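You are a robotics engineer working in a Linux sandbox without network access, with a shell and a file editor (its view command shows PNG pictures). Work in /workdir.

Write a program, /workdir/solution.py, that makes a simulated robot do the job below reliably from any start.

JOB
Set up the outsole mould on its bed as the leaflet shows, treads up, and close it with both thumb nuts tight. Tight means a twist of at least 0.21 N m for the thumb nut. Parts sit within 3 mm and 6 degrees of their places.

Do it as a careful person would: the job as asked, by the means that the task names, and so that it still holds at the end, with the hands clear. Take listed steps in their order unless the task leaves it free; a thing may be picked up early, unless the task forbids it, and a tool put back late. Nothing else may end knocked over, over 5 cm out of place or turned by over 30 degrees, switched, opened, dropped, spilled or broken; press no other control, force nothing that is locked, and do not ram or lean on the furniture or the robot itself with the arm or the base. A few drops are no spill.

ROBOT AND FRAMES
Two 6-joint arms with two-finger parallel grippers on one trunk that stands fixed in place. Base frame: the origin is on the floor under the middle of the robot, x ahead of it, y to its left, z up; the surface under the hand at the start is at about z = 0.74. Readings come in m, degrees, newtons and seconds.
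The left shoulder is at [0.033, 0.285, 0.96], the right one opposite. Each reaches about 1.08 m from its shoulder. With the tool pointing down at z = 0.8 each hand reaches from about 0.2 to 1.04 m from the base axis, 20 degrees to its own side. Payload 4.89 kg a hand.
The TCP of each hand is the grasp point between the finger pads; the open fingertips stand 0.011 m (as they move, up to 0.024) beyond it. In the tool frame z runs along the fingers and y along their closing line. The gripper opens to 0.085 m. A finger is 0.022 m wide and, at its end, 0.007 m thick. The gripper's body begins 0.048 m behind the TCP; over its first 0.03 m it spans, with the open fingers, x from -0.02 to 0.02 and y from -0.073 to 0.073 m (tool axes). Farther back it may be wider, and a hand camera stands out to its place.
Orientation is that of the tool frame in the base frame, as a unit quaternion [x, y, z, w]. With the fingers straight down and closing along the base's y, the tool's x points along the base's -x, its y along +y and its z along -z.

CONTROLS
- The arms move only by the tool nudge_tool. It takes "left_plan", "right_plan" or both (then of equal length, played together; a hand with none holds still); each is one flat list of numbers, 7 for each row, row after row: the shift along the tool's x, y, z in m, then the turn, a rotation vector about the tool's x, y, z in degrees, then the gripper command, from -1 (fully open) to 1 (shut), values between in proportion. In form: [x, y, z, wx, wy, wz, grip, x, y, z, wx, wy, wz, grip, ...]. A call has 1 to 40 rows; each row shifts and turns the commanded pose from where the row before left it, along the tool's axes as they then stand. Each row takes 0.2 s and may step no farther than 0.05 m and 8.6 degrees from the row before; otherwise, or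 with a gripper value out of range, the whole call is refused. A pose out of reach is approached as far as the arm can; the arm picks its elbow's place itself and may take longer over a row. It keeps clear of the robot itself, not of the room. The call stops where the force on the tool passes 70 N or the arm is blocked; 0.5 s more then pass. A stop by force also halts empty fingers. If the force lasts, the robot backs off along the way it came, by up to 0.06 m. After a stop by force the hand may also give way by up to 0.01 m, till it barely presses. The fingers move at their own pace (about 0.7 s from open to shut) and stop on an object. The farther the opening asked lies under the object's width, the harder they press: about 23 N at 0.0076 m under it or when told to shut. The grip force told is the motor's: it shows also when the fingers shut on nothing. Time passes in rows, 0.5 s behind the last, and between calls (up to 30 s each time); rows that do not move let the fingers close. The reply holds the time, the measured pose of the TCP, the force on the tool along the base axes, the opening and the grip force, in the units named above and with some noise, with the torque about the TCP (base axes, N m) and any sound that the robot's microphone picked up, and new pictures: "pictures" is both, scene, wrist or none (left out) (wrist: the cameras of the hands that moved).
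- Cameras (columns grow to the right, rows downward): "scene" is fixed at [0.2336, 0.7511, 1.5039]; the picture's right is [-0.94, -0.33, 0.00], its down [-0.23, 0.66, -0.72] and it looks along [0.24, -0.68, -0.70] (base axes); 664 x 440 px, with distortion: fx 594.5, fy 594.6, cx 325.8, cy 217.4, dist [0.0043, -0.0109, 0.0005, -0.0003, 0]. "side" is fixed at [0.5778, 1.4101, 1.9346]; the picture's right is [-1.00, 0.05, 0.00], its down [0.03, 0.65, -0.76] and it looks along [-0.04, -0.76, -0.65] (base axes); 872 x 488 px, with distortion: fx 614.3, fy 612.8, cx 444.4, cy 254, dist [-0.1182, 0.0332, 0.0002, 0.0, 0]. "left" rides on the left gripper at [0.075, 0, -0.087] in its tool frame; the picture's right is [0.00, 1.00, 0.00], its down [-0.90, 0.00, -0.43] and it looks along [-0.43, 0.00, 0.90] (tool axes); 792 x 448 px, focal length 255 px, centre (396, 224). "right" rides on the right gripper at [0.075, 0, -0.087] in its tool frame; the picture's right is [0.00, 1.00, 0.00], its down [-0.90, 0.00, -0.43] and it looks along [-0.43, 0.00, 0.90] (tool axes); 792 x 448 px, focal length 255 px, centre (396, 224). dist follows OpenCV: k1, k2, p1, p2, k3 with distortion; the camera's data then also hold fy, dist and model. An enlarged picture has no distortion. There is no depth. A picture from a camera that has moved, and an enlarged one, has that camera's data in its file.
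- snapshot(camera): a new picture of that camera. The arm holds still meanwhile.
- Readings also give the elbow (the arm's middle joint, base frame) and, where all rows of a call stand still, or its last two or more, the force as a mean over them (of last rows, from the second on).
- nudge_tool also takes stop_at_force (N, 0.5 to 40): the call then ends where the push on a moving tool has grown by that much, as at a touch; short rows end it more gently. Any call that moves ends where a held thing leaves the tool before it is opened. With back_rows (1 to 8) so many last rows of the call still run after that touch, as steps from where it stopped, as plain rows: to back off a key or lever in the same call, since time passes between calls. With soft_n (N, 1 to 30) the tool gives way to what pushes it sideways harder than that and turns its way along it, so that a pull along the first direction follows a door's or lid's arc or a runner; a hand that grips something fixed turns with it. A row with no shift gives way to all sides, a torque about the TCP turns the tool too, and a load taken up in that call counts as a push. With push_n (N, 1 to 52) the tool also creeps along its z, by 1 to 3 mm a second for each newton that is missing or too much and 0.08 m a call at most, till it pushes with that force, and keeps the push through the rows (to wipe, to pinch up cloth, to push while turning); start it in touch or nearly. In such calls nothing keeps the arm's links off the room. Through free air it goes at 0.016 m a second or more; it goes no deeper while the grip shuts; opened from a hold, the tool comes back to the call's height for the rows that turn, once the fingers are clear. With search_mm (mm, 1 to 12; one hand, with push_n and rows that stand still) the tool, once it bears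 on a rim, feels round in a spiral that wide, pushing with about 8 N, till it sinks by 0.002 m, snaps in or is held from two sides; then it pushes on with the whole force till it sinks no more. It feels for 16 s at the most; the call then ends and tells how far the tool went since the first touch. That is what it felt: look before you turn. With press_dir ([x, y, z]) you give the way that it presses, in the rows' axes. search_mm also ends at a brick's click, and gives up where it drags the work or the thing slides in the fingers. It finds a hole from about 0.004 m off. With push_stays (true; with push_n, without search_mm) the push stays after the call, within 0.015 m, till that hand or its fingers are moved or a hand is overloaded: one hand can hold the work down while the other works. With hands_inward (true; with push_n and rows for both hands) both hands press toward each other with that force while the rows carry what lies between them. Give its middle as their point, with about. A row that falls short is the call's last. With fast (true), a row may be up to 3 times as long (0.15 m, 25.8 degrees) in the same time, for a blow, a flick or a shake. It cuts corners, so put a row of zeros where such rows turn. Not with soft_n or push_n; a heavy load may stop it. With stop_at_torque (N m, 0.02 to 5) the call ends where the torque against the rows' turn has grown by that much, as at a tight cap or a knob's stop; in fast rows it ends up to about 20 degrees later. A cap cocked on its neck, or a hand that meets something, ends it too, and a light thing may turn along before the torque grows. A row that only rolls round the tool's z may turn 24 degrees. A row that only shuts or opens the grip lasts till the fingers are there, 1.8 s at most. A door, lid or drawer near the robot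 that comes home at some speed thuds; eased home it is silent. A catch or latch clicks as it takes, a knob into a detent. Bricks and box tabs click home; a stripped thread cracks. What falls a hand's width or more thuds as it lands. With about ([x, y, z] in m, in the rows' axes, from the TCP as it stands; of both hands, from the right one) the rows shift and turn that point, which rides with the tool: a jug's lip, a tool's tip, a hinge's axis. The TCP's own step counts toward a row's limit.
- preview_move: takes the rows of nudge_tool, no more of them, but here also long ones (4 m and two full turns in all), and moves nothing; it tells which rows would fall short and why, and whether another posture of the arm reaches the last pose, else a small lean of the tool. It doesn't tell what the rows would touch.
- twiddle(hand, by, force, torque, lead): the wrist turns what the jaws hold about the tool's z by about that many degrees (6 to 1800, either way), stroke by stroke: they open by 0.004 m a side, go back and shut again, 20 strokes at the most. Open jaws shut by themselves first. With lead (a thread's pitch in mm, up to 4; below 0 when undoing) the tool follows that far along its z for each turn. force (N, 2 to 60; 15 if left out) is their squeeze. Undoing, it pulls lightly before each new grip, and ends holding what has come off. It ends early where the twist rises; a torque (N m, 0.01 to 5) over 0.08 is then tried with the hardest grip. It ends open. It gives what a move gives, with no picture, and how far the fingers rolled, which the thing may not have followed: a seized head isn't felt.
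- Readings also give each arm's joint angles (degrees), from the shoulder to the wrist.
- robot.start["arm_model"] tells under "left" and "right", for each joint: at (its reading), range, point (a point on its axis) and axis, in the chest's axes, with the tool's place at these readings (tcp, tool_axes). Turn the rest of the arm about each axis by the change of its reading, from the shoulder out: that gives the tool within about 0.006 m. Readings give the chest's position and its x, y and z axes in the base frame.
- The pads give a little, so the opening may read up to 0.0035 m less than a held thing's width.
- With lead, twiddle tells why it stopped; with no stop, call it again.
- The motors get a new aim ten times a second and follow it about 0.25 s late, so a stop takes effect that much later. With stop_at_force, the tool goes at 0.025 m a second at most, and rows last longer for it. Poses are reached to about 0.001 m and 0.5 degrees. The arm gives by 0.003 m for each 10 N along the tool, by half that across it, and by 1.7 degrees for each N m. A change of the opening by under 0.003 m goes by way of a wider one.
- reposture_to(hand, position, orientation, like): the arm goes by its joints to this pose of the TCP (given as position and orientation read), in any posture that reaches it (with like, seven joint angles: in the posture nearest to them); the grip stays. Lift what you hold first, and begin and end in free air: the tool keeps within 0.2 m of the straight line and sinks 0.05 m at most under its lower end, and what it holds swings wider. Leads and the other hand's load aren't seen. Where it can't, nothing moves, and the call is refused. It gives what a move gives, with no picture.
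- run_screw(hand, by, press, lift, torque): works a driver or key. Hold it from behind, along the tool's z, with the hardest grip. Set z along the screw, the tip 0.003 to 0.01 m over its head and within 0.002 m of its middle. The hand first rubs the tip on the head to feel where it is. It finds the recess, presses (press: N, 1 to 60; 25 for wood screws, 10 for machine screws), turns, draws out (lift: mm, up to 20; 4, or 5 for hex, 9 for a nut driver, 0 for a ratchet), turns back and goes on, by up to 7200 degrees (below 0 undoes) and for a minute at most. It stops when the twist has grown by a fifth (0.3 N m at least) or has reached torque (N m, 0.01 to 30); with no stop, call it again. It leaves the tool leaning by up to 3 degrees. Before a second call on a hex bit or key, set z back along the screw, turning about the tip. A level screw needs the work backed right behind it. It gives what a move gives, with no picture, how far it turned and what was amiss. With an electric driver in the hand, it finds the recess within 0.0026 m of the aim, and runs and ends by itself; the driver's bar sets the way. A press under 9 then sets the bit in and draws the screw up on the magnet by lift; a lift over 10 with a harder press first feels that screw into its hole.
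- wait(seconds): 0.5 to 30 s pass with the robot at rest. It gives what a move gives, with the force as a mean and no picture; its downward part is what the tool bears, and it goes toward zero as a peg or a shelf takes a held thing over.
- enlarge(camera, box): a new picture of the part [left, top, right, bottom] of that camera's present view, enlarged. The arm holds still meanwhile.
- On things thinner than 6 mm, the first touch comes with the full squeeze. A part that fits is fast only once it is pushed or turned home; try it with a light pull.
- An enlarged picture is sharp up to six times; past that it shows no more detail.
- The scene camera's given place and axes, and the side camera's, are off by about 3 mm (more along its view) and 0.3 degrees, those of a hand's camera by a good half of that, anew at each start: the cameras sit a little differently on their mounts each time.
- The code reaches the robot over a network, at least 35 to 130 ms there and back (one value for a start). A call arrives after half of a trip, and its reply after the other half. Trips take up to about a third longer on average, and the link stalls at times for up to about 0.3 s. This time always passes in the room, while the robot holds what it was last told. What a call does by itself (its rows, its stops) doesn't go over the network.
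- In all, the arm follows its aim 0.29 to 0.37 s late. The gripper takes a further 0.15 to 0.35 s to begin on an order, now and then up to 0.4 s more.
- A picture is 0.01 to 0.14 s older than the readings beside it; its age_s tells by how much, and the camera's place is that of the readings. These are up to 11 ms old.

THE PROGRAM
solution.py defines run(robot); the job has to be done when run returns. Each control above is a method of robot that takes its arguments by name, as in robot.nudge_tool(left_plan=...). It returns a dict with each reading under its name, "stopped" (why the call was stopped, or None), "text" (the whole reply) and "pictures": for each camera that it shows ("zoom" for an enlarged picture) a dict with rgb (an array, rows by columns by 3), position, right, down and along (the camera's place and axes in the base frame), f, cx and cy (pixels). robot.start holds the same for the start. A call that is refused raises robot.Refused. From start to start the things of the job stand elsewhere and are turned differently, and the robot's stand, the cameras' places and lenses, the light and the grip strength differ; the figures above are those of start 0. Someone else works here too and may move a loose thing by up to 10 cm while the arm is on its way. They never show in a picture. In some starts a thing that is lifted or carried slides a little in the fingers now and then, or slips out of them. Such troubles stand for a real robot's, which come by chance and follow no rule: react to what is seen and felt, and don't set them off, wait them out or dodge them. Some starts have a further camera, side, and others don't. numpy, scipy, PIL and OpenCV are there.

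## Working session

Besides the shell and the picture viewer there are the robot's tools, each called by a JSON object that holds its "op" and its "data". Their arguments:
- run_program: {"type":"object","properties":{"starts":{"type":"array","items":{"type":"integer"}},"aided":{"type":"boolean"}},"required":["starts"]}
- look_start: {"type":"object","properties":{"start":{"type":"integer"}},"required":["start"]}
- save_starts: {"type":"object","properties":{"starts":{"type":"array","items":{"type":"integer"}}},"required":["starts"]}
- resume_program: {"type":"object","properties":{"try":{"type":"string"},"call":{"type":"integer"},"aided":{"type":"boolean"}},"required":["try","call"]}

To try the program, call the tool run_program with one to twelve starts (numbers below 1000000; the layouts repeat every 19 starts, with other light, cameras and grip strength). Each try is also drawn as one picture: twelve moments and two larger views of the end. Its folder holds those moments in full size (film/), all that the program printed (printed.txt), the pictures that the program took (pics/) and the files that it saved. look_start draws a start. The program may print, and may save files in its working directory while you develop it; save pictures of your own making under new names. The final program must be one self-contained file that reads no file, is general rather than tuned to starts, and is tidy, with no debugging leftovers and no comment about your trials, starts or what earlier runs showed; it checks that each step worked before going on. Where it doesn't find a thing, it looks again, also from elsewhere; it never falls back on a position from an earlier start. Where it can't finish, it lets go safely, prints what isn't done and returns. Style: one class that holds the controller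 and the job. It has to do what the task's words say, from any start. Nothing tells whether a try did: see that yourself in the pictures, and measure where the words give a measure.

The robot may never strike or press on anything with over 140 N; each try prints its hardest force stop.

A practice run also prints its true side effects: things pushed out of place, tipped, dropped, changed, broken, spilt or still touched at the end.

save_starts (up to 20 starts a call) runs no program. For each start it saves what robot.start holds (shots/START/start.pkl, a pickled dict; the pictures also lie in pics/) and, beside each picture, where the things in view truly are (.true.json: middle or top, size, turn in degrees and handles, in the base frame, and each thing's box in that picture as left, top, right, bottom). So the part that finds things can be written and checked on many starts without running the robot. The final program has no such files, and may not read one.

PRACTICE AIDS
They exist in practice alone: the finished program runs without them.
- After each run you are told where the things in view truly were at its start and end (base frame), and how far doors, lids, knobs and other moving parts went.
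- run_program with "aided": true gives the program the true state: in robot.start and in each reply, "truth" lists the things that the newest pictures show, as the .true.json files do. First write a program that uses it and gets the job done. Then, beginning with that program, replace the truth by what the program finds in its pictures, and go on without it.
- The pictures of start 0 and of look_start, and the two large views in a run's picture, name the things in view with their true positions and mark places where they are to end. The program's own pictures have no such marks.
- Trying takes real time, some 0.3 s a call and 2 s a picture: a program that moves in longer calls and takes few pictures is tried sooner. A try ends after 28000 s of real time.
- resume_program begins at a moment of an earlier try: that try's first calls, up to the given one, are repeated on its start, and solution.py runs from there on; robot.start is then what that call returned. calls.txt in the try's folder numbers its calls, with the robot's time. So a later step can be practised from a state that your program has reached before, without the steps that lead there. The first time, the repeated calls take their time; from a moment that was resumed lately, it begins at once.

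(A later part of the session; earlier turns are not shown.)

```bash
cd /workdir; cat src/c_robot.py src/d_vision.py
```

```text
# ---------------------------------------------------------------- the hand and the arm

OPEN, RELEASE = 0.085, 0.01
FINGERS_DOWN = pose(turn=(0, 180, 0))
CAMERA_MOUNT = pose((0.075, 0, -0.0873), (0, -25.5, 0)) @ spin(90)
SIDE = {"left": 1, "right": -1}
ARM_BASE = np.array([0.06, 0.42, 0.96])
WRIST_RADIUS, ROLL_RANGE = 0.06, 168
WAITING_PLACE = np.array([0.33, 0.39, 1.0])
WAITING_HAND = make_shape("waiting hand", [(box(-110, 110, -85, 85), -20, 450)])

# Views of the bed as (yaw, pitch, distance, shift aside), and spots to survey as (aside, ahead) of the bed.
CALIBRATION_VIEWS = [(0, 0, 0.31, 0), (0, -25, 0.21, 0.05), (-50, 10, 0.24, -0.12), (-100, 0, 0.19, 0.03),
                     (-20, 0, 0.2, 0.14), (55, -15, 0.3, -0.08), (110, 0, 0.22, 0.06)]
SURVEY_SPOTS = [(0.12, y) for y in (0.22, 0.07, -0.08, -0.23)] + [(0.36, y) for y in (-0.23, -0.08, 0.07, 0.22)]
THREE_SIDES = [(-0.07, 0), (0, -30), (0.07, 0)]

# Heights above the table at which a fallen part may lie, and ways in which a held one may have slid.
LEVELS = (0, 0.012, 0.024, 0.036, 0.05)
SLIDES = [pose((0, 0, slide), (0, turn, 0)) for slide in (0, 0.004) for turn in (0, -6, 6, -14, 14)]
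RETRIES = 6


def fingertip(opening):
    """How far the fingertips stand beyond the TCP; they swing forward as they close."""
    return np.sqrt(0.05715 ** 2 - (opening / 2 - 0.0053) ** 2) - 0.0326


@lru_cache(maxsize=None)
def hand_spheres(opening):
    """Spheres (x, y, z, radius in the tool frame) that fill the hand at that opening."""
    half, tip = opening / 2 / MM, fingertip(opening) / MM
    finger = [(x, half + 3.6, tip - z, 3.6) for x in (-7.7, -3.9, 0, 3.9, 7.7) for z in (3.4, 8, 14, 20, 27, 34)]
    finger += [(x, half + 9, tip - z, 5) for x in (-3.5, 3.5) for z in (11, 18, 26, 34)]
    finger += [(x, half + y, tip - 47, 9) for x in (-9, 0, 9) for y in (7, 22)]
    finger += [(x, (1 - t) * (half + 22) + t * 61, (1 - t) * (tip - 47) - t * 72, 12) for x in (-6, 6)
               for t in (0.33, 0.67, 1)]
    finger.append((0, 18, -70, 22))
    body = [(0, 0, z, 40) for z in (-100, -130, -165, -200)] + [(0, 0, -250, 52)]
    cameras = [(81, 0, -99, 22), (52, 0, -113, 14), (-42, 0, -92, 20), (-42, 0, -112, 20)]
    return np.vstack([finger, np.array(finger) * (1, -1, 1, 1), body, cameras]) * MM


def arm_posture(hand, tools):
    """For tool poses (n x 4 x 4): the reach that is left, the last joint's angle and the wrist's spheres."""
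    base = ARM_BASE * (1, SIDE[hand], 1)
    wrist = tools[:, :3, 3] - 0.242 * tools[:, :3, 2] - base
    span = np.maximum(np.hypot(wrist[:, 0], wrist[:, 1]), 0.135)
    heading = np.arctan2(wrist[:, 1], wrist[:, 0]) + SIDE[hand] * np.arcsin(0.134 / span)
    across = np.c_[-np.sin(heading), np.cos(heading), np.zeros(len(heading))]
    ahead = unit(np.cross(tools[:, :3, 2], across))
    knuckle = wrist - 0.1 * ahead
    stretch = np.linalg.norm(knuckle + SIDE[hand] * 0.134 * across, axis=1)
    roll = np.degrees(np.arctan2((tools[:, :3, 1] * ahead).sum(1), -(tools[:, :3, 0] * ahead).sum(1)))
    centres = np.stack([knuckle + SIDE[hand] * out * across for out in (0, 0.075, 0.147)], 1) + base
    return np.minimum(0.817 - stretch, stretch - 0.17), roll, centres


def tool_pose(position, yaw=0.0, pitch=0.0):
    """Fingers down, turned by yaw about the vertical and leaning by pitch about their closing line."""
    return pose(position, (0, 0, yaw)) @ pose(turn=(0, pitch, 0)) @ FINGERS_DOWN


def viewpoint(point, yaw, pitch, distance, aside=0.0):
    """The tool pose whose camera has the point that far off, and clear of the fingers in its picture."""
    within = CAMERA_MOUNT[:3, 3] + distance * unit(np.array([-0.18, 0, 1])) + (0, aside, 0)
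    return tool_pose(point, yaw, pitch) @ pose(-within)


def grasps(shape, matrix):
    """Ways to grip the shape where it lies: the tool's pose, the width gripped and how unwelcome the way is."""
    grips = [(grip, matrix[:3, :3] @ grip.closing, 0.4 * rank * (not shape.round))
             for rank, grip in enumerate(shape.grips)]
    if shape.round and 10 < lean_of(matrix) < 170:
        grips = [(shape.grips[0], unit(np.cross(UP, matrix[:3, 2])), 0)]
    floor = apply(matrix, shape.hull)[:, 2].min() + 1.5 * MM
    for (grip, closing, cost), sense, pitch in product(grips, (1, -1), (0, 15, -15, 30, -30, 45, -45)):
        if abs(closing[2]) < 0.6:
            across = unit(np.cross(UP, sense * closing))
            tool = pose(apply(matrix, grip.point))
            tool[:3, :3] = np.c_[across, sense * closing, np.cross(across, sense * closing)]
            tool = tool @ pose(turn=(0, pitch, 0)) @ pose((0, 0, grip.bite - fingertip(grip.width)))
            lowest = lowest_point(tool, hand_spheres(grip.width))
            yield raised(tool, max(0, floor - lowest)), grip.width, cost + (abs(pitch) / 15) ** 1.5


def lowest_point(tool, spheres):
    return (apply(tool, spheres[:, :3])[:, 2] - spheres[:, 3]).min()


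def equivalents(shape, matrix):
    """All poses in which the shape fills the same place."""
    poses = [matrix @ spin(angle) for angle in (range(0, 360, 15) if shape.round else [0])]
    return poses + [at @ pose((0, 0, shape.height), (180, 0, 0)) for at in poses if shape is PIN]


def yaw_and_lean(tool):
    upright = tool @ FINGERS_DOWN
    yaw = np.degrees(np.arctan2(upright[1, 0] - upright[0, 1], upright[0, 0] + upright[1, 1]))
    return yaw, turn_of(spin(-yaw) @ upright)


def glide(start, goal, extra_turn=0.0, step=0.04, step_degrees=8.0):
    """Tool poses on the straight line from start to goal, with a gentle start and stop."""
    (yaw0, lean0), (yaw1, lean1) = yaw_and_lean(start), yaw_and_lean(goal)
    sweep = (yaw1 - yaw0 + 180) % 360 - 180 + extra_turn
    need = max(apart(start, goal) / step, np.hypot(sweep, np.linalg.norm(lean1 - lean0)) / step_degrees)
    count = int(np.ceil(need)) + (2 if need > 0.5 else 0)
    pace = np.minimum(np.minimum(np.arange(1, count + 1), np.arange(count, 0, -1)), 3)
    return [pose(start[:3, 3] + t * (goal[:3, 3] - start[:3, 3]), (0, 0, yaw0 + t * sweep))
            @ pose(turn=lean0 + t * (lean1 - lean0)) @ FINGERS_DOWN for t in np.cumsum(pace) / pace.sum()]


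# ---------------------------------------------------------------- pictures

def project(view, points):
    local = apply(inverse(view.camera), points)
    return local[..., :2] / np.maximum(local[..., 2:], 1e-3) * view.f + view.centre


def in_frame(view, pixels, border=3):
    return ((pixels > border) & (pixels < np.array(view.rgb.shape[1::-1]) - 1 - border)).all(-1)


def sample(view, pixels, blur):
    """Colours at the pixels (rows x columns x 2) of the picture, smoothed over about blur pixels."""
    level = max(0, int(round(2 * np.log2(max(blur, 0.1) / 0.8))))
    if level not in view.blurred:
        view.blurred[level] = cv2.GaussianBlur(view.rgb.astype(np.float32), (0, 0), 0.8 * 2 ** (level / 2))
    return cv2.remap(view.blurred[level], pixels.astype(np.float32), None, cv2.INTER_LINEAR,
                     borderMode=cv2.BORDER_REPLICATE)


def behind_hand(view, points):
    """Which points the camera's own hand hides."""
    spheres = hand_spheres(view.opening)
    spheres = spheres[spheres[:, 2] > -0.08]
    centres = apply(view.tool, spheres[:, :3]) - view.camera[:3, 3]
    rays = points - view.camera[:3, 3]
    depth = unit(rays) @ centres.T
    hits = (centres ** 2).sum(1) - depth ** 2 < (spheres[:, 3] + 0.8 * MM) ** 2
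    return (hits & (depth < np.linalg.norm(rays, axis=1)[:, None] + 3 * MM)).any(1)


def behind_things(view, points):
    """Which points the things that are known to stand in the view hide."""
    rays = points[:, None] + np.array([[1.5], [4], [8], [16], [30]]) * MM * unit(view.camera[:3, 3] - points)[:, None]
    hidden = np.zeros(len(points), bool)
    for shape, matrix in view.things:
        hidden |= (distance_to(shape, matrix, rays) == 0).any(1)
    return hidden


def visible_edges(shape, matrix, eye):
    """Points of the edges that show from eye, the directions across and along them, and their shades."""
    local_eye = apply(inverse(matrix), eye)
    to_eye = local_eye - shape.points
    facing = to_eye[:, 2] * shape.face
    shows = (facing > 0) | ((to_eye * shape.normals).sum(1) + shape.flare * facing > 0)
    points, normals, shade = shape.points[shows], shape.normals[shows], shape.shade[shows]
    tangents = np.cross(UP, normals)
    for radius, foot, top in shape.barrels[:1]:
        off_axis = np.hypot(*local_eye[:2])
        if off_axis < 0.15 * abs(local_eye[2]):
            continue
        heights = np.arange(foot + MM, top, 2 * MM)
        for side in (-1, 1):
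            angle = np.arctan2(local_eye[1], local_eye[0]) + side * np.arccos(radius / off_axis)
            outward = np.tile((np.cos(angle), np.sin(angle), 0), (len(heights), 1))
            points = np.vstack([points, radius * outward + heights[:, None] * UP])
            normals, tangents = np.vstack([normals, outward]), np.vstack([tangents, 0 * outward + UP])
            shade = np.r_[shade, 0 * heights]
    across = unit(np.cross(points - local_eye, tangents))
    across *= np.where((across * normals).sum(1) < 0, -1, 1)[:, None]
    return apply(matrix, points), across @ matrix[:3, :3].T, tangents @ matrix[:3, :3].T, shade


def find_edges(view, shape, matrix, reach):
    """Looks up to reach to either side of each visible edge point for the edge in the picture.

    Gives the points, the directions looked along, the offsets found (nan for none) and the shades.
    """
    eye = view.camera[:3, 3]
    points, across, tangents, shade = visible_edges(shape, matrix, eye)
    keep = in_frame(view, project(view, points), 5) & ~behind_hand(view, points) & ~behind_things(view, points)
    points, across, tangents, shade = points[keep], across[keep], tangents[keep], shade[keep]
    if not len(points):
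        return points, across, shade, shade
    pixel = np.mean((points - eye) @ view.camera[:3, 2]) / view.f
    reach = max(reach, 1.5 * pixel)
    step = max(reach / 10, pixel / 2)
    offsets = np.arange(-int(reach / step) - 2, int(reach / step) + 3) * step
    line = points[:, None] + offsets[:, None] * across[:, None]
    shift = max(0.4 * MM, pixel) * tangents[:, None]
    before, middle, after = (sample(view, project(view, line + k * shift), step / pixel) for k in (-1, 0, 1))
    profile = (before + middle + after) / 3
    slope = profile[:, 2:] - profile[:, :-2]
    strength = np.where(shade[:, None] == 0, np.linalg.norm(slope, axis=2) / np.sqrt(3), shade[:, None] * slope.mean(2))
    peaks = (strength[:, 1:-1] >= strength[:, :-2]) & (strength[:, 1:-1] > strength[:, 2:])
    nearness = np.exp(-0.5 * (offsets[2:-2] / reach) ** 2)
    best = np.argmax(peaks * np.maximum(strength[:, 1:-1], 0) * nearness, axis=1)
    row = np.arange(len(best))
    low, peak, high = (strength[row, best + k] for k in range(3))
    offset = offsets[best + 2] + step * np.clip((high - low) / (2 * (2 * peak - low - high) + 1e-6), -0.5, 0.5)
    lengthwise = np.linalg.norm((after - before)[row, best + 2], axis=1) / np.sqrt(3) / np.linalg.norm(shift[0])
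    found = peaks[row, best] & (peak > 2.5) & (lengthwise < 0.6 * peak / step)
    return points, across, np.where(found, offset, np.nan), shade


def lever(points, across, frame):
    """How much a step of the frame, in its own axes, moves each point along its direction."""
    local, direction = apply(inverse(frame), points), across @ frame[:3, :3]
    return np.c_[direction, np.cross(local, direction)]


def robust_step(matrix, offsets, scale, spread, so_far):
    """Solves matrix @ step = offsets despite outliers; so_far + step is held to within about spread."""
    step = np.zeros(matrix.shape[1])
    for widen in (4, 2, 1, 1):
        weights = 1 / (1 + ((offsets - matrix @ step) / (widen * scale)) ** 2) / (0.6 * MM) ** 2
        step = np.linalg.solve((matrix.T * weights) @ matrix + np.diag(spread ** -2.0),
                               (matrix.T * weights) @ offsets - so_far / spread ** 2)
    return step


def spread_of(shifts, turns):
    return np.r_[np.array(shifts) * MM, np.radians(turns)]


# How far a part may be from where it is thought to be: on a level support, anywhere, and in the fingers.
RESTING, FREE = spread_of((20, 20, 0.01), (0.01, 0.01, 30)), spread_of((4, 4, 3), (5, 5, 10))
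GRIPPED, SLID = spread_of((0.5, 0.5, 0.3), (0.3, 0.5, 0.5)), spread_of((2, 0.5, 2), (0.5, 4, 0.5))
WIDE = (6, 4, 3, 2, 1.2, 0.8)


def fit(views, shape, matrix, spread=RESTING, axes=np.eye(4), reaches=(3, 2, 1.2, 0.8)):
    """Moves the pose, by about spread along and about the given axes, until its edges meet the pictures'."""
    frame = axes.copy()
    frame[:3, 3] = middle(shape, matrix)
    within, moved = inverse(frame) @ matrix, np.zeros(6)
    for reach in np.array(reaches) * MM:
        points, across, offsets, _ = map(np.concatenate, zip(*(find_edges(view, shape, frame @ within, reach)
                                                               for view in views)))
        found = np.isfinite(offsets)
        step = robust_step(lever(points[found], across[found], frame), offsets[found], reach / 4, spread, moved)
        frame, moved = frame @ screw(step), moved + step
    return frame @ within @ spin(-turn_of(inverse(matrix) @ frame @ within)[2] * shape.round)


def calibrate(views, bed):
    """The pose of the bed, and the place of each camera on its hand, that fit all these views of the bed."""
    mounts, moved = dict.fromkeys(SIDE, CAMERA_MOUNT), np.zeros(18)
    spread = np.r_[spread_of((20, 20, 5), (0.01, 0.01, 10)), np.tile(spread_of((2, 2, 4), (0.3, 0.3, 0.3)), 2)]
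    for reach in np.array((6, 4, 3, 2, 1.2, 0.8, 0.8)) * MM:
        rows, offsets = [], []
        for view in views:
            view.camera = view.tool @ mounts[view.hand]
            points, across, offset, _ = find_edges(view, BED, bed, reach)
            levers = [lever(points, across, bed)]
            levers += [-lever(points, across, view.camera) * (hand == view.hand) for hand in SIDE]
            rows.append(np.hstack(levers)[np.isfinite(offset)])
            offsets.append(offset[np.isfinite(offset)])
        step = robust_step(np.vstack(rows), np.concatenate(offsets), reach / 4, spread, moved)
        bed, moved = bed @ screw(step[:6]), moved + step
        mounts = {hand: mounts[hand] @ screw(own) for hand, own in zip(SIDE, step[6:].reshape(2, 6))}
    return bed, mounts


def agreement(views, shape, matrix):
    """From 0 to 1, how much of the shape at that pose the pictures show."""
    _, _, offsets, shade = map(np.concatenate, zip(*(find_edges(view, shape, matrix, 1.5 * MM) for view in views)))
    if len(offsets) < 0.2 * len(shape.points):
        return 0.0
    met = np.abs(np.nan_to_num(offsets, nan=1.0)) < 0.6 * MM
    return float(np.mean([met[group].mean() for group in (shade == 0, shade != 0) if group.sum() > 0.1 * len(met)]))


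def showing(views, shape, matrix):
    """The views that have a good part of the shape in their frame."""
    return [view for view in views if in_frame(view, project(view, apply(matrix, shape.hull))).mean() > 0.3]


def has_colour(views, shape, matrix):
    """Whether the shape's colour shows at that pose, judged against each picture's usual level."""
    ratios = []
    for view in views:
        pixels = project(view, apply(matrix, shape.patches))
        usual = np.percentile(view.rgb[::8, ::8], 70, axis=(0, 1))
        ratios += list((sample(view, pixels[None], 1)[0][in_frame(view, pixels)] + 5) / (usual + 5))
    if not ratios:
        return False
    red, green, blue = np.log(np.median(ratios, axis=0))
    tint, (low, high) = np.array([(red + green + blue) / 3, red - green, red - blue]), COLOURS[shape.colour]
    return bool((tint > low).all() and (tint < high).all())


def gradient_field(views, height, corner, cells, cell):
    """Directions of the edges on a level plane as complex numbers: with their sense, and doubled without."""
    x, y = np.meshgrid(*(corner[k] + np.arange(cells[k]) * cell for k in (0, 1)))
    grid = np.dstack([x, y, np.full(x.shape, height)])
    signed, unsigned, total = np.zeros(x.shape, np.complex64), np.zeros(x.shape, np.complex64), 1e-6
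    for view in views:
        pixels = project(view, grid)
        drop = view.camera[2, 3] - height
        colours = sample(view, pixels, 0.5 * cell * view.f / drop)
        slope = cv2.Sobel(colours, cv2.CV_32F, 1, 0, scale=0.25) + 1j * cv2.Sobel(colours, cv2.CV_32F, 0, 1, scale=0.25)
        grey, doubled = slope.mean(2), (slope ** 2).mean(2)
        weight = in_frame(view, pixels) * (drop / np.linalg.norm(grid - view.camera[:3, 3], axis=2)) ** 3
        signed += weight * grey / (np.abs(grey) + 6)
        unsigned += weight * doubled / (np.abs(doubled) + 36)
        total = total + weight
    return signed / total, unsigned / total


def candidates(views, shape, rest, area, count):
    """The likeliest poses of the shape, lying as in rest but anywhere in the area (x0, y0, x1, y1)."""
    cell = (1 if shape.size < 0.06 else 2) * MM
    points, across, _, shade = visible_edges(shape, rest, rest[:3, 3] + 100 * UP)
    height = np.percentile(points[:, 2], 70)
    level = np.abs(points[:, 2] - height) < 4 * MM
    spots, normals = ((v[level, 0] + 1j * v[level, 1]) for v in (points - rest[:3, 3], across))
    shade = shade[level]
    half = int(np.abs(spots).max() / cell) + 2
    corner = np.array(area[:2]) - half * cell
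    cells = [cv2.getOptimalDFTSize(int(extent / cell) + 2 * half) for extent in np.subtract(area[2:], area[:2])]
    spectra = [fft2(field) for field in gradient_field(views, height, corner, cells, cell)]
    groups = [(spectrum, members, power) for spectrum, members, power in zip(spectra, (shade != 0, shade == 0), (1, 2))
              if members.any()]
    upright_round = shape.round and abs(rest[2, 2]) > 0.99
    best, best_yaw = np.zeros(cells[::-1]), np.zeros(cells[::-1])
    for yaw in [0] if upright_round else np.arange(0, 360, min(10, np.degrees(2.2 / half))):
        turned = np.exp(1j * np.radians(yaw))
        column, row = (np.round(part(spots * turned / cell)).astype(int) for part in (np.real, np.imag))
        product = 0
        for spectrum, members, power in groups:
            template = np.zeros(cells[::-1], np.complex64)
            values = (normals * turned) ** power * np.where(shade == 0, 1, shade)
            np.add.at(template, (row[members], column[members]), values[members] / members.sum())
            product = product + spectrum * np.conj(fft2(template)) / len(groups)
        score = ifft2(product).real
        best_yaw, best = np.where(score > best, yaw, best_yaw), np.maximum(score, best)
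    best[:half], best[-half:], best[:, :half], best[:, -half:] = 0, 0, 0, 0
    rows, columns = np.nonzero((best > 0.1) & (best == cv2.dilate(best, np.ones((7, 7), np.uint8))))
    order = np.argsort(-best[rows, columns])[:count]
    flat = pose((*-rest[:2, 3], 0)) @ rest
    return [pose((*(corner + cell * np.array([c, r])), 0), (0, 0, best_yaw[r, c])) @ flat
            for r, c in zip(rows[order], columns[order])]
```

```bash
cd /workdir; sed -n 1,300p src/e_setter.py
```

```text
# ---------------------------------------------------------------- the controller and the job

class MouldSetter:
    """One hand works at a time while the other waits at the side. A step that goes wrong raises RuntimeError."""

    def __init__(self, robot):
        self.robot, self.reading = robot, robot.start
        self.hand, self.opening = "right", OPEN
        self.aim = self.tool
        self.lenses = robot.start["pictures"]
        self.mounts = dict.fromkeys(SIDE, CAMERA_MOUNT)
        self.bed = pose((0.57, 0, TABLE), (0, 0, -90))
        self.parts = []
        self.grasp = None
        self.last_handled = None

    # ------------------------------------------------------------ moving

    @property
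    def tool(self):
        matrix = pose(self.reading[f"{self.hand}_position"])
        matrix[:3, :3] = Rotation.from_quat(self.reading[f"{self.hand}_orientation"]).as_matrix()
        return matrix

    @property
    def width(self):
        return self.reading[f"{self.hand}_width"]

    def play(self, path, **options):
        """Runs the tool through the poses; tells whether it got to the end without a stop."""
        steps = [inverse(a) @ b for a, b in zip([self.aim] + path, path)]
        rows = [[*step[:3, 3], *turn_of(step), 1 - 2 * self.opening / OPEN] for step in steps]
        for first in range(0, len(rows), 40):
            plan = {f"{self.hand}_plan": np.ravel(rows[first:first + 40]).tolist()}
            self.reading = self.robot.nudge_tool(**plan, **options)
            if self.reading["stopped"]:
                break
        error = inverse(path[-1]) @ self.tool
        on_course = not self.reading["stopped"] and np.linalg.norm(error[:3, 3]) < 0.003
        self.aim = path[-1] @ pose(0.4 * error[:3, 3], 0.4 * turn_of(error)) if on_course else self.tool
        if self.grasp is not None:
            part, part.pose = self.grasp.part, self.tool @ self.grasp.hold
            if self.width < self.grasp.width - 0.007 or "left the tool" in (self.reading["stopped"] or ""):
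                self.grasp = None
                raise RuntimeError(f"the {part.shape.name} slipped out of the fingers")
        return not self.reading["stopped"]

    def obstacles(self, hand, without=None):
        without = without if self.grasp is None else self.grasp.part
        parts = [(part.shape, part.pose) for part in self.parts if part is not without]
        fixtures = [(shape, self.bed @ matrix) for shape, matrix in FIXTURES]
        return parts + fixtures + [(BED, self.bed), (WAITING_HAND, pose(WAITING_PLACE * (1, -SIDE[hand], 1)))]

    def room(self, hand, tools, spheres, obstacles):
        """For each tool pose: the gap from the spheres to the nearest thing, how much reach or distance from
        the walls is left, and the last joint's angle."""
        centres = np.einsum("nij,sj->nsi", tools[:, :3, :3], spheres[:, :3]) + tools[:, None, :3, 3]
        reach, roll, wrist = arm_posture(hand, tools)
        centres, radii = np.concatenate([centres, wrist], 1), np.r_[spheres[:, 3], np.full(3, WRIST_RADIUS)]
        local = apply(inverse(self.bed), centres)
        walls = (np.minimum(SIDE_WALL - local[..., 0], BACK_WALL - local[..., 1]) - radii).min(1)
        gaps = np.full(centres.shape[:2], 0.03)
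        for shape, matrix in obstacles:
            low, high = (bound(apply(matrix, shape.hull), axis=0) for bound in (np.min, np.max))
            margin = radii[:, None] + 0.03
            near = ((centres > low - margin) & (centres < high + margin)).all(2)
            if near.any():
                distance = distance_to(shape, matrix, centres[near]) - np.broadcast_to(radii, near.shape)[near]
                gaps[near] = np.minimum(gaps[near], distance)
        return gaps.min(1), np.minimum(reach, walls), roll

    def moving_spheres(self):
        """The spheres of the working hand and of what it holds."""
        if self.grasp is None:
            return hand_spheres(self.opening)
        hull = apply(self.grasp.hold, self.grasp.part.shape.hull)
        return np.vstack([hand_spheres(self.grasp.width), np.c_[hull, np.full(len(hull), MM)]])

    def inward(self, tool):
        """The tool pose drawn in from the walls and the leaflet."""
        local = inverse(self.bed) @ tool
        local[:2, 3] = np.minimum(local[:2, 3], (0.3, -0.02))
        return self.bed @ local

    def route(self, goal):
        """A free way to the goal that keeps the last joint in its range, or None."""
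        start, spheres, obstacles = self.aim, self.moving_spheres(), self.obstacles(self.hand)
        gaps, spare, _ = self.room(self.hand, np.array([start, goal]), spheres, obstacles)
        least_gap, least_spare = min(0.012, gaps.min() - MM), min(0.0, spare.min() - MM)
        top = max(start[2, 3], goal[2, 3])
        leave, arrive = raised(start, top - start[2, 3]), raised(goal, top - goal[2, 3])
        halfway = tool_pose(self.inward(pose((leave[:3, 3] + arrive[:3, 3]) / 2))[:3, 3], yaw_and_lean(start)[0])
        ways = [(start, goal), (start, leave, arrive, goal), (start, leave, halfway, arrive, goal),
                (start, leave, self.inward(leave), self.inward(arrive), arrive, goal),
                (start, raised(leave, 0.06), raised(halfway, 0.08), raised(arrive, 0.06), goal)]
        for way, extra_turn in product(ways, (0, 360, -360)):
            legs = enumerate(zip(way, way[1:]), 1)
            path = [at for leg, ends in legs for at in glide(*ends, extra_turn * (leg == (len(way) + 1) // 2))]
            gaps, spare, roll = self.room(self.hand, np.array([start] + path + [goal]), spheres, obstacles)
            if gaps.min() >= least_gap and spare.min() >= least_spare and np.abs(np.diff(roll)).max() < 90 \
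                    and np.abs(roll[1:]).max() < max(ROLL_RANGE + 5, abs(roll[0])):
                return path
        return None

    def travel(self, goal):
        """Goes to the goal through free air and comes to rest there."""
        path = self.route(goal)
        if path is None:
            raise RuntimeError("there is no free way for the hand")
        if not self.play(path + [goal] * 2):
            raise RuntimeError(f"the move was {self.reading['stopped']}")

    def feel(self, goal, force, step=0.005):
        """Moves slowly toward the goal; tells whether it got there without a touch."""
        return self.play(glide(self.aim, goal, step=step, step_degrees=2) + [goal] * 2, stop_at_force=force)

    def set_opening(self, opening):
        self.opening = opening
        self.play([self.aim] * 2)

    def hover(self, tool, spheres):
        """The tool pose at the height where the spheres pass over all that lies on the table."""
        lying = [part for part in self.parts if self.grasp is None or part is not self.grasp.part]
        top = max([TABLE + STUD_TOP * MM] + [apply(part.pose, part.shape.hull)[:, 2].max() for part in lying])
        return raised(tool, top + 0.018 - lowest_point(tool, spheres))

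    def rise(self):
        """Lifts the hand, and what it holds, straight up into free air."""
        goal = self.hover(self.aim, self.moving_spheres())
        if goal[2, 3] > self.aim[2, 3] + MM and not self.play(glide(self.aim, goal, step=0.012) + [goal] * 2):
            raise RuntimeError(f"the lift was {self.reading['stopped']}")

    def use(self, hand):
        """Makes this the working hand; the other one goes to wait at its side."""
        if hand != self.hand:
            self.withdraw()
            self.hand = hand
            self.aim = self.tool

    def withdraw(self):
        self.opening = OPEN
        self.travel(tool_pose(WAITING_PLACE * (1, SIDE[self.hand], 1)))

    # ------------------------------------------------------------ looking

    def view(self, points=None, margin=0.008):
        """A picture from the working hand, enlarged so that it just shows the points."""
        lens = self.lenses[self.hand]
        size = np.array(lens["rgb"].shape[1::-1])
        low, high = np.zeros(2), size
        if points is not None:
            wide = Record(camera=self.tool @ self.mounts[self.hand], f=lens["f"], centre=(lens["cx"], lens["cy"]))
            pixels = project(wide, points)
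            border = margin * wide.f / np.linalg.norm(points - wide.camera[:3, 3], axis=1).min()
            low, high = np.clip(pixels.min(0) - border, 0, size), np.clip(pixels.max(0) + border, 0, size)
        extent = np.floor(size * max(1 / 6, *((high - low) / size)))
        corner = np.clip(np.round((low + high - extent) / 2), 0, size - extent)
        frame = [int(value) for value in (*corner, *(corner + extent))]
        picture = self.robot.enlarge(camera=self.hand, box=frame)["pictures"]["zoom"]
        tool = self.tool
        axes = np.c_[picture["right"], picture["down"], picture["along"]]
        tool[:3, :3] = Rotation.from_matrix(axes @ CAMERA_MOUNT[:3, :3].T).as_matrix()
        return Record(rgb=picture["rgb"], f=picture["f"], centre=np.array([picture["cx"], picture["cy"]]) - 0.5,
                      hand=self.hand, tool=tool, camera=tool @ self.mounts[self.hand], opening=self.width,
                      blurred={}, things=[])

    def view_from(self, tools, points):
        """A list with a picture of the points from the first of the tool poses that is free; empty if none is."""
        self.opening = OPEN
        gaps, spare, roll = self.room(self.hand, np.array(tools), hand_spheres(OPEN), self.obstacles(self.hand))
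        for tool, free in zip(tools, (gaps > 0.012) & (spare > 0.01) & (np.abs(roll) < ROLL_RANGE)):
            if free and self.route(tool) is not None:
                self.travel(tool)
                return [self.view(points)]
        return []

    def look_round(self, points, sides=((-0.06, 0), (0.06, 0))):
        """Close pictures of the points from several sides, each given as a shift aside and a pitch."""
        centre, views = (points.min(0) + points.max(0)) / 2, []
        for aside, pitch in sides:
            ways = product((0.2, 0.28), (pitch, pitch - 20), (yaw_and_lean(self.aim)[0], 0, 45, -45))
            views += self.view_from([viewpoint(centre, yaw, lean, far, aside) for far, lean, yaw in ways], points)
        return views

    def among_things(self, views, shape, matrix, part=None):
        """The views that show the shape at that pose, told which other things may hide some of it."""
        centre = middle(shape, matrix)[None]
        things = [thing for thing in self.obstacles(self.hand, part) if distance_to(*thing, centre) < shape.size + 0.03]
        return [Record(**{**vars(view), "things": things}) for view in showing(views, shape, matrix)]

    def find_bed(self):
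        self.use("left")
        for x, y in ((0.62, 0.03), (0.75, 0.03), (0.5, 0.03), (0.62, -0.12), (0.62, 0.2)):
            self.travel(tool_pose((x, y, 1.08)))
            views = [self.view()]
            guesses = [fit(views, BED, guess, spread_of((20, 20, 5), (0.01, 0.01, 30)), reaches=WIDE[:-1])
                       for guess in candidates(views, BED, pose((0, 0, TABLE)), (0.35, -0.35, 1.0, 0.35), 3)]
            scores = [agreement(views, BED, guess) for guess in guesses]
            if scores and max(scores) > 0.35:
                self.bed = guesses[np.argmax(scores)]
                return
        raise RuntimeError("the bed was not found")

    def calibrate(self):
        """Measures the bed and both hand cameras together, from views that differ in turn, lean and distance."""
        views, centre = [], apply(self.bed, (0, 0, BED_TOP * MM))
        for hand in SIDE:
            self.use(hand)
            for yaw, pitch, distance, aside in CALIBRATION_VIEWS:
                tool = viewpoint(centre, SIDE[hand] * yaw, pitch, distance, aside)
                views += self.view_from([tool], apply(self.bed, BED.points))
        self.bed, self.mounts = calibrate(views, self.bed)
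        if agreement(views, BED, self.bed) < 0.5:
            raise RuntimeError("the bed could not be measured")

    def survey(self):
        """Looks over the whole table and finds all loose parts anew."""
        views, self.parts = [], [part for part in self.parts if part.seat is not None]
        for hand in (self.hand, *(set(SIDE) - {self.hand})):
            self.use(hand)
            for x, y in SURVEY_SPOTS:
                spot = apply(self.bed, (-SIDE[hand] * x, y, 0))
                tools = [viewpoint(spot, 0, -lean, 0.33 + lean / 600) for lean in (0, 15, 30)]
                views += self.view_from(tools, spot + np.array([(-0.12, 0, 0), (0.12, 0, 0)]))
        table = np.tile(self.bed[:2, 3], 2) + (-0.37, -0.58, 0.37, 0.53)
        self.identify(views, table)
        for shape in self.missing():
            self.hunt(shape, views, table)

    def missing(self):
        """The shapes of the parts whose places are not known, each as often as it is missing."""
        shapes = [seat.shape for seat in SEATS]
        for part in self.parts:
            shapes.pop([shape is part.shape for shape in shapes].index(True))
        return shapes

    def is_vacant(self, shape, matrix):
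        core = apply(matrix, [(0, 0, shape.height / 2)] if shape.round else shape.patches * (1, 1, 0.5))
        return all(distance_to(other, at, core).mean() > MM for other, at in self.obstacles(self.hand))

    def identify(self, views, area):
        """Finds those missing parts that stand upright on the table."""
        pool = []
        for shape in {shape.name: shape for shape in self.missing()}.values():
            for guess in candidates(views, shape, rests(shape)[0], area, 80 if shape.round else 10):
                near = showing(views, shape, guess)
                if near and self.is_vacant(shape, guess):
                    found = fit(near, shape, guess)
                    if has_colour(near, shape, found):
                        pool.append((agreement(near, shape, found), Record(shape=shape, pose=found, seat=None)))
        for score, part in sorted(pool, key=lambda entry: -entry[0]):
            wanted = any(shape is part.shape for shape in self.missing())
            if score > 0.5 and wanted and self.is_vacant(part.shape, part.pose):
                self.parts.append(part)

    def hunt(self, shape, views, table):
        """Finds a part that has tipped over, or that lies on other things near where it was last handled."""
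        things, last = self.obstacles(self.hand), self.last_handled
        guesses = [guess for rest in rests(shape) for guess in candidates(views, shape, rest, table, 60)
                   if self.is_vacant(shape, guess)]
        if last is not None and last.shape is shape:
            spot = np.array([*last.pose[:2, 3], TABLE + 0.02])
            self.use("left" if spot[1] > 0 else "right")
            views = views + self.look_round(spot + np.array([(-0.1, -0.1, 0), (0.1, 0.1, 0)]), THREE_SIDES)
            area = np.tile(spot[:2], 2) + (-0.15, -0.15, 0.15, 0.15)
            guesses += [last.pose] + [guess for rest, level in product(rests(shape), LEVELS)
                                      for guess in candidates(views, shape, raised(rest, level), area, 10)]
        guesses = [settled(shape, guess, things) for guess in guesses]
        guesses += [raised(self.target(seat), height) for seat in SEATS for height in np.arange(0, seat.entry, 0.004)
                    if seat.shape is shape and not self.is_filled(seat)]
        pool = sorted((self.measure(views, shape, guess) for guess in guesses), key=lambda find: -find.score)
        finds = []
        while pool and pool[0].score > 0.25 and len(finds) < 5 and all(find.score < 0.65 for find in finds):
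            likeliest = pool[0].pose
            near = [np.linalg.norm(middle(shape, find.pose) - middle(shape, likeliest)) < 0.02 for find in pool]
            self.use("left" if likeliest[1, 3] > 0 else "right")
            close = self.look_round(apply(likeliest, shape.hull), THREE_SIDES)
            rivals = [self.measure(close, shape, find.pose) for find in islice(compress(pool, near), 12)]
            finds.append(max(rivals, key=lambda find: find.score))
            pool = list(compress(pool, np.logical_not(near)))
        self.parts += sorted((find for find in finds if find.score > 0.4), key=lambda find: -find.score)[:1]

    def measure(self, views, shape, guess):
        """The part that the views show near the guess, with a score for how well they show it and its colour."""
        near = self.among_things(views, shape, guess)
        if len(near) < 2:
            return Record(shape=shape, pose=guess, seat=None, score=0.0)
        found = fit(near, shape, guess, FREE, reaches=WIDE[2 * shape.round:])
        score = agreement(near, shape, found) * has_colour(near, shape, found)
        return Record(shape=shape, pose=found, seat=None, score=score)

    # ------------------------------------------------------------ planning

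    def rate(self, hand, tools, openings, part):
        """How unwelcome each tool pose is for work on the part, with the fingers between those openings."""
        tools = np.array(tools)
        spheres = np.vstack([hand_spheres(opening) for opening in openings])
        gaps, spare, roll = self.room(hand, tools, spheres, self.obstacles(hand, part))
        spare = np.minimum(spare, self.room(hand, raised(tools, 0.1), spheres[:1], [])[1])
        cost = np.maximum(0, 1 - gaps / 0.01) * 3 + np.maximum(0, 1 - spare / 0.06) + np.abs(roll) / 400
```

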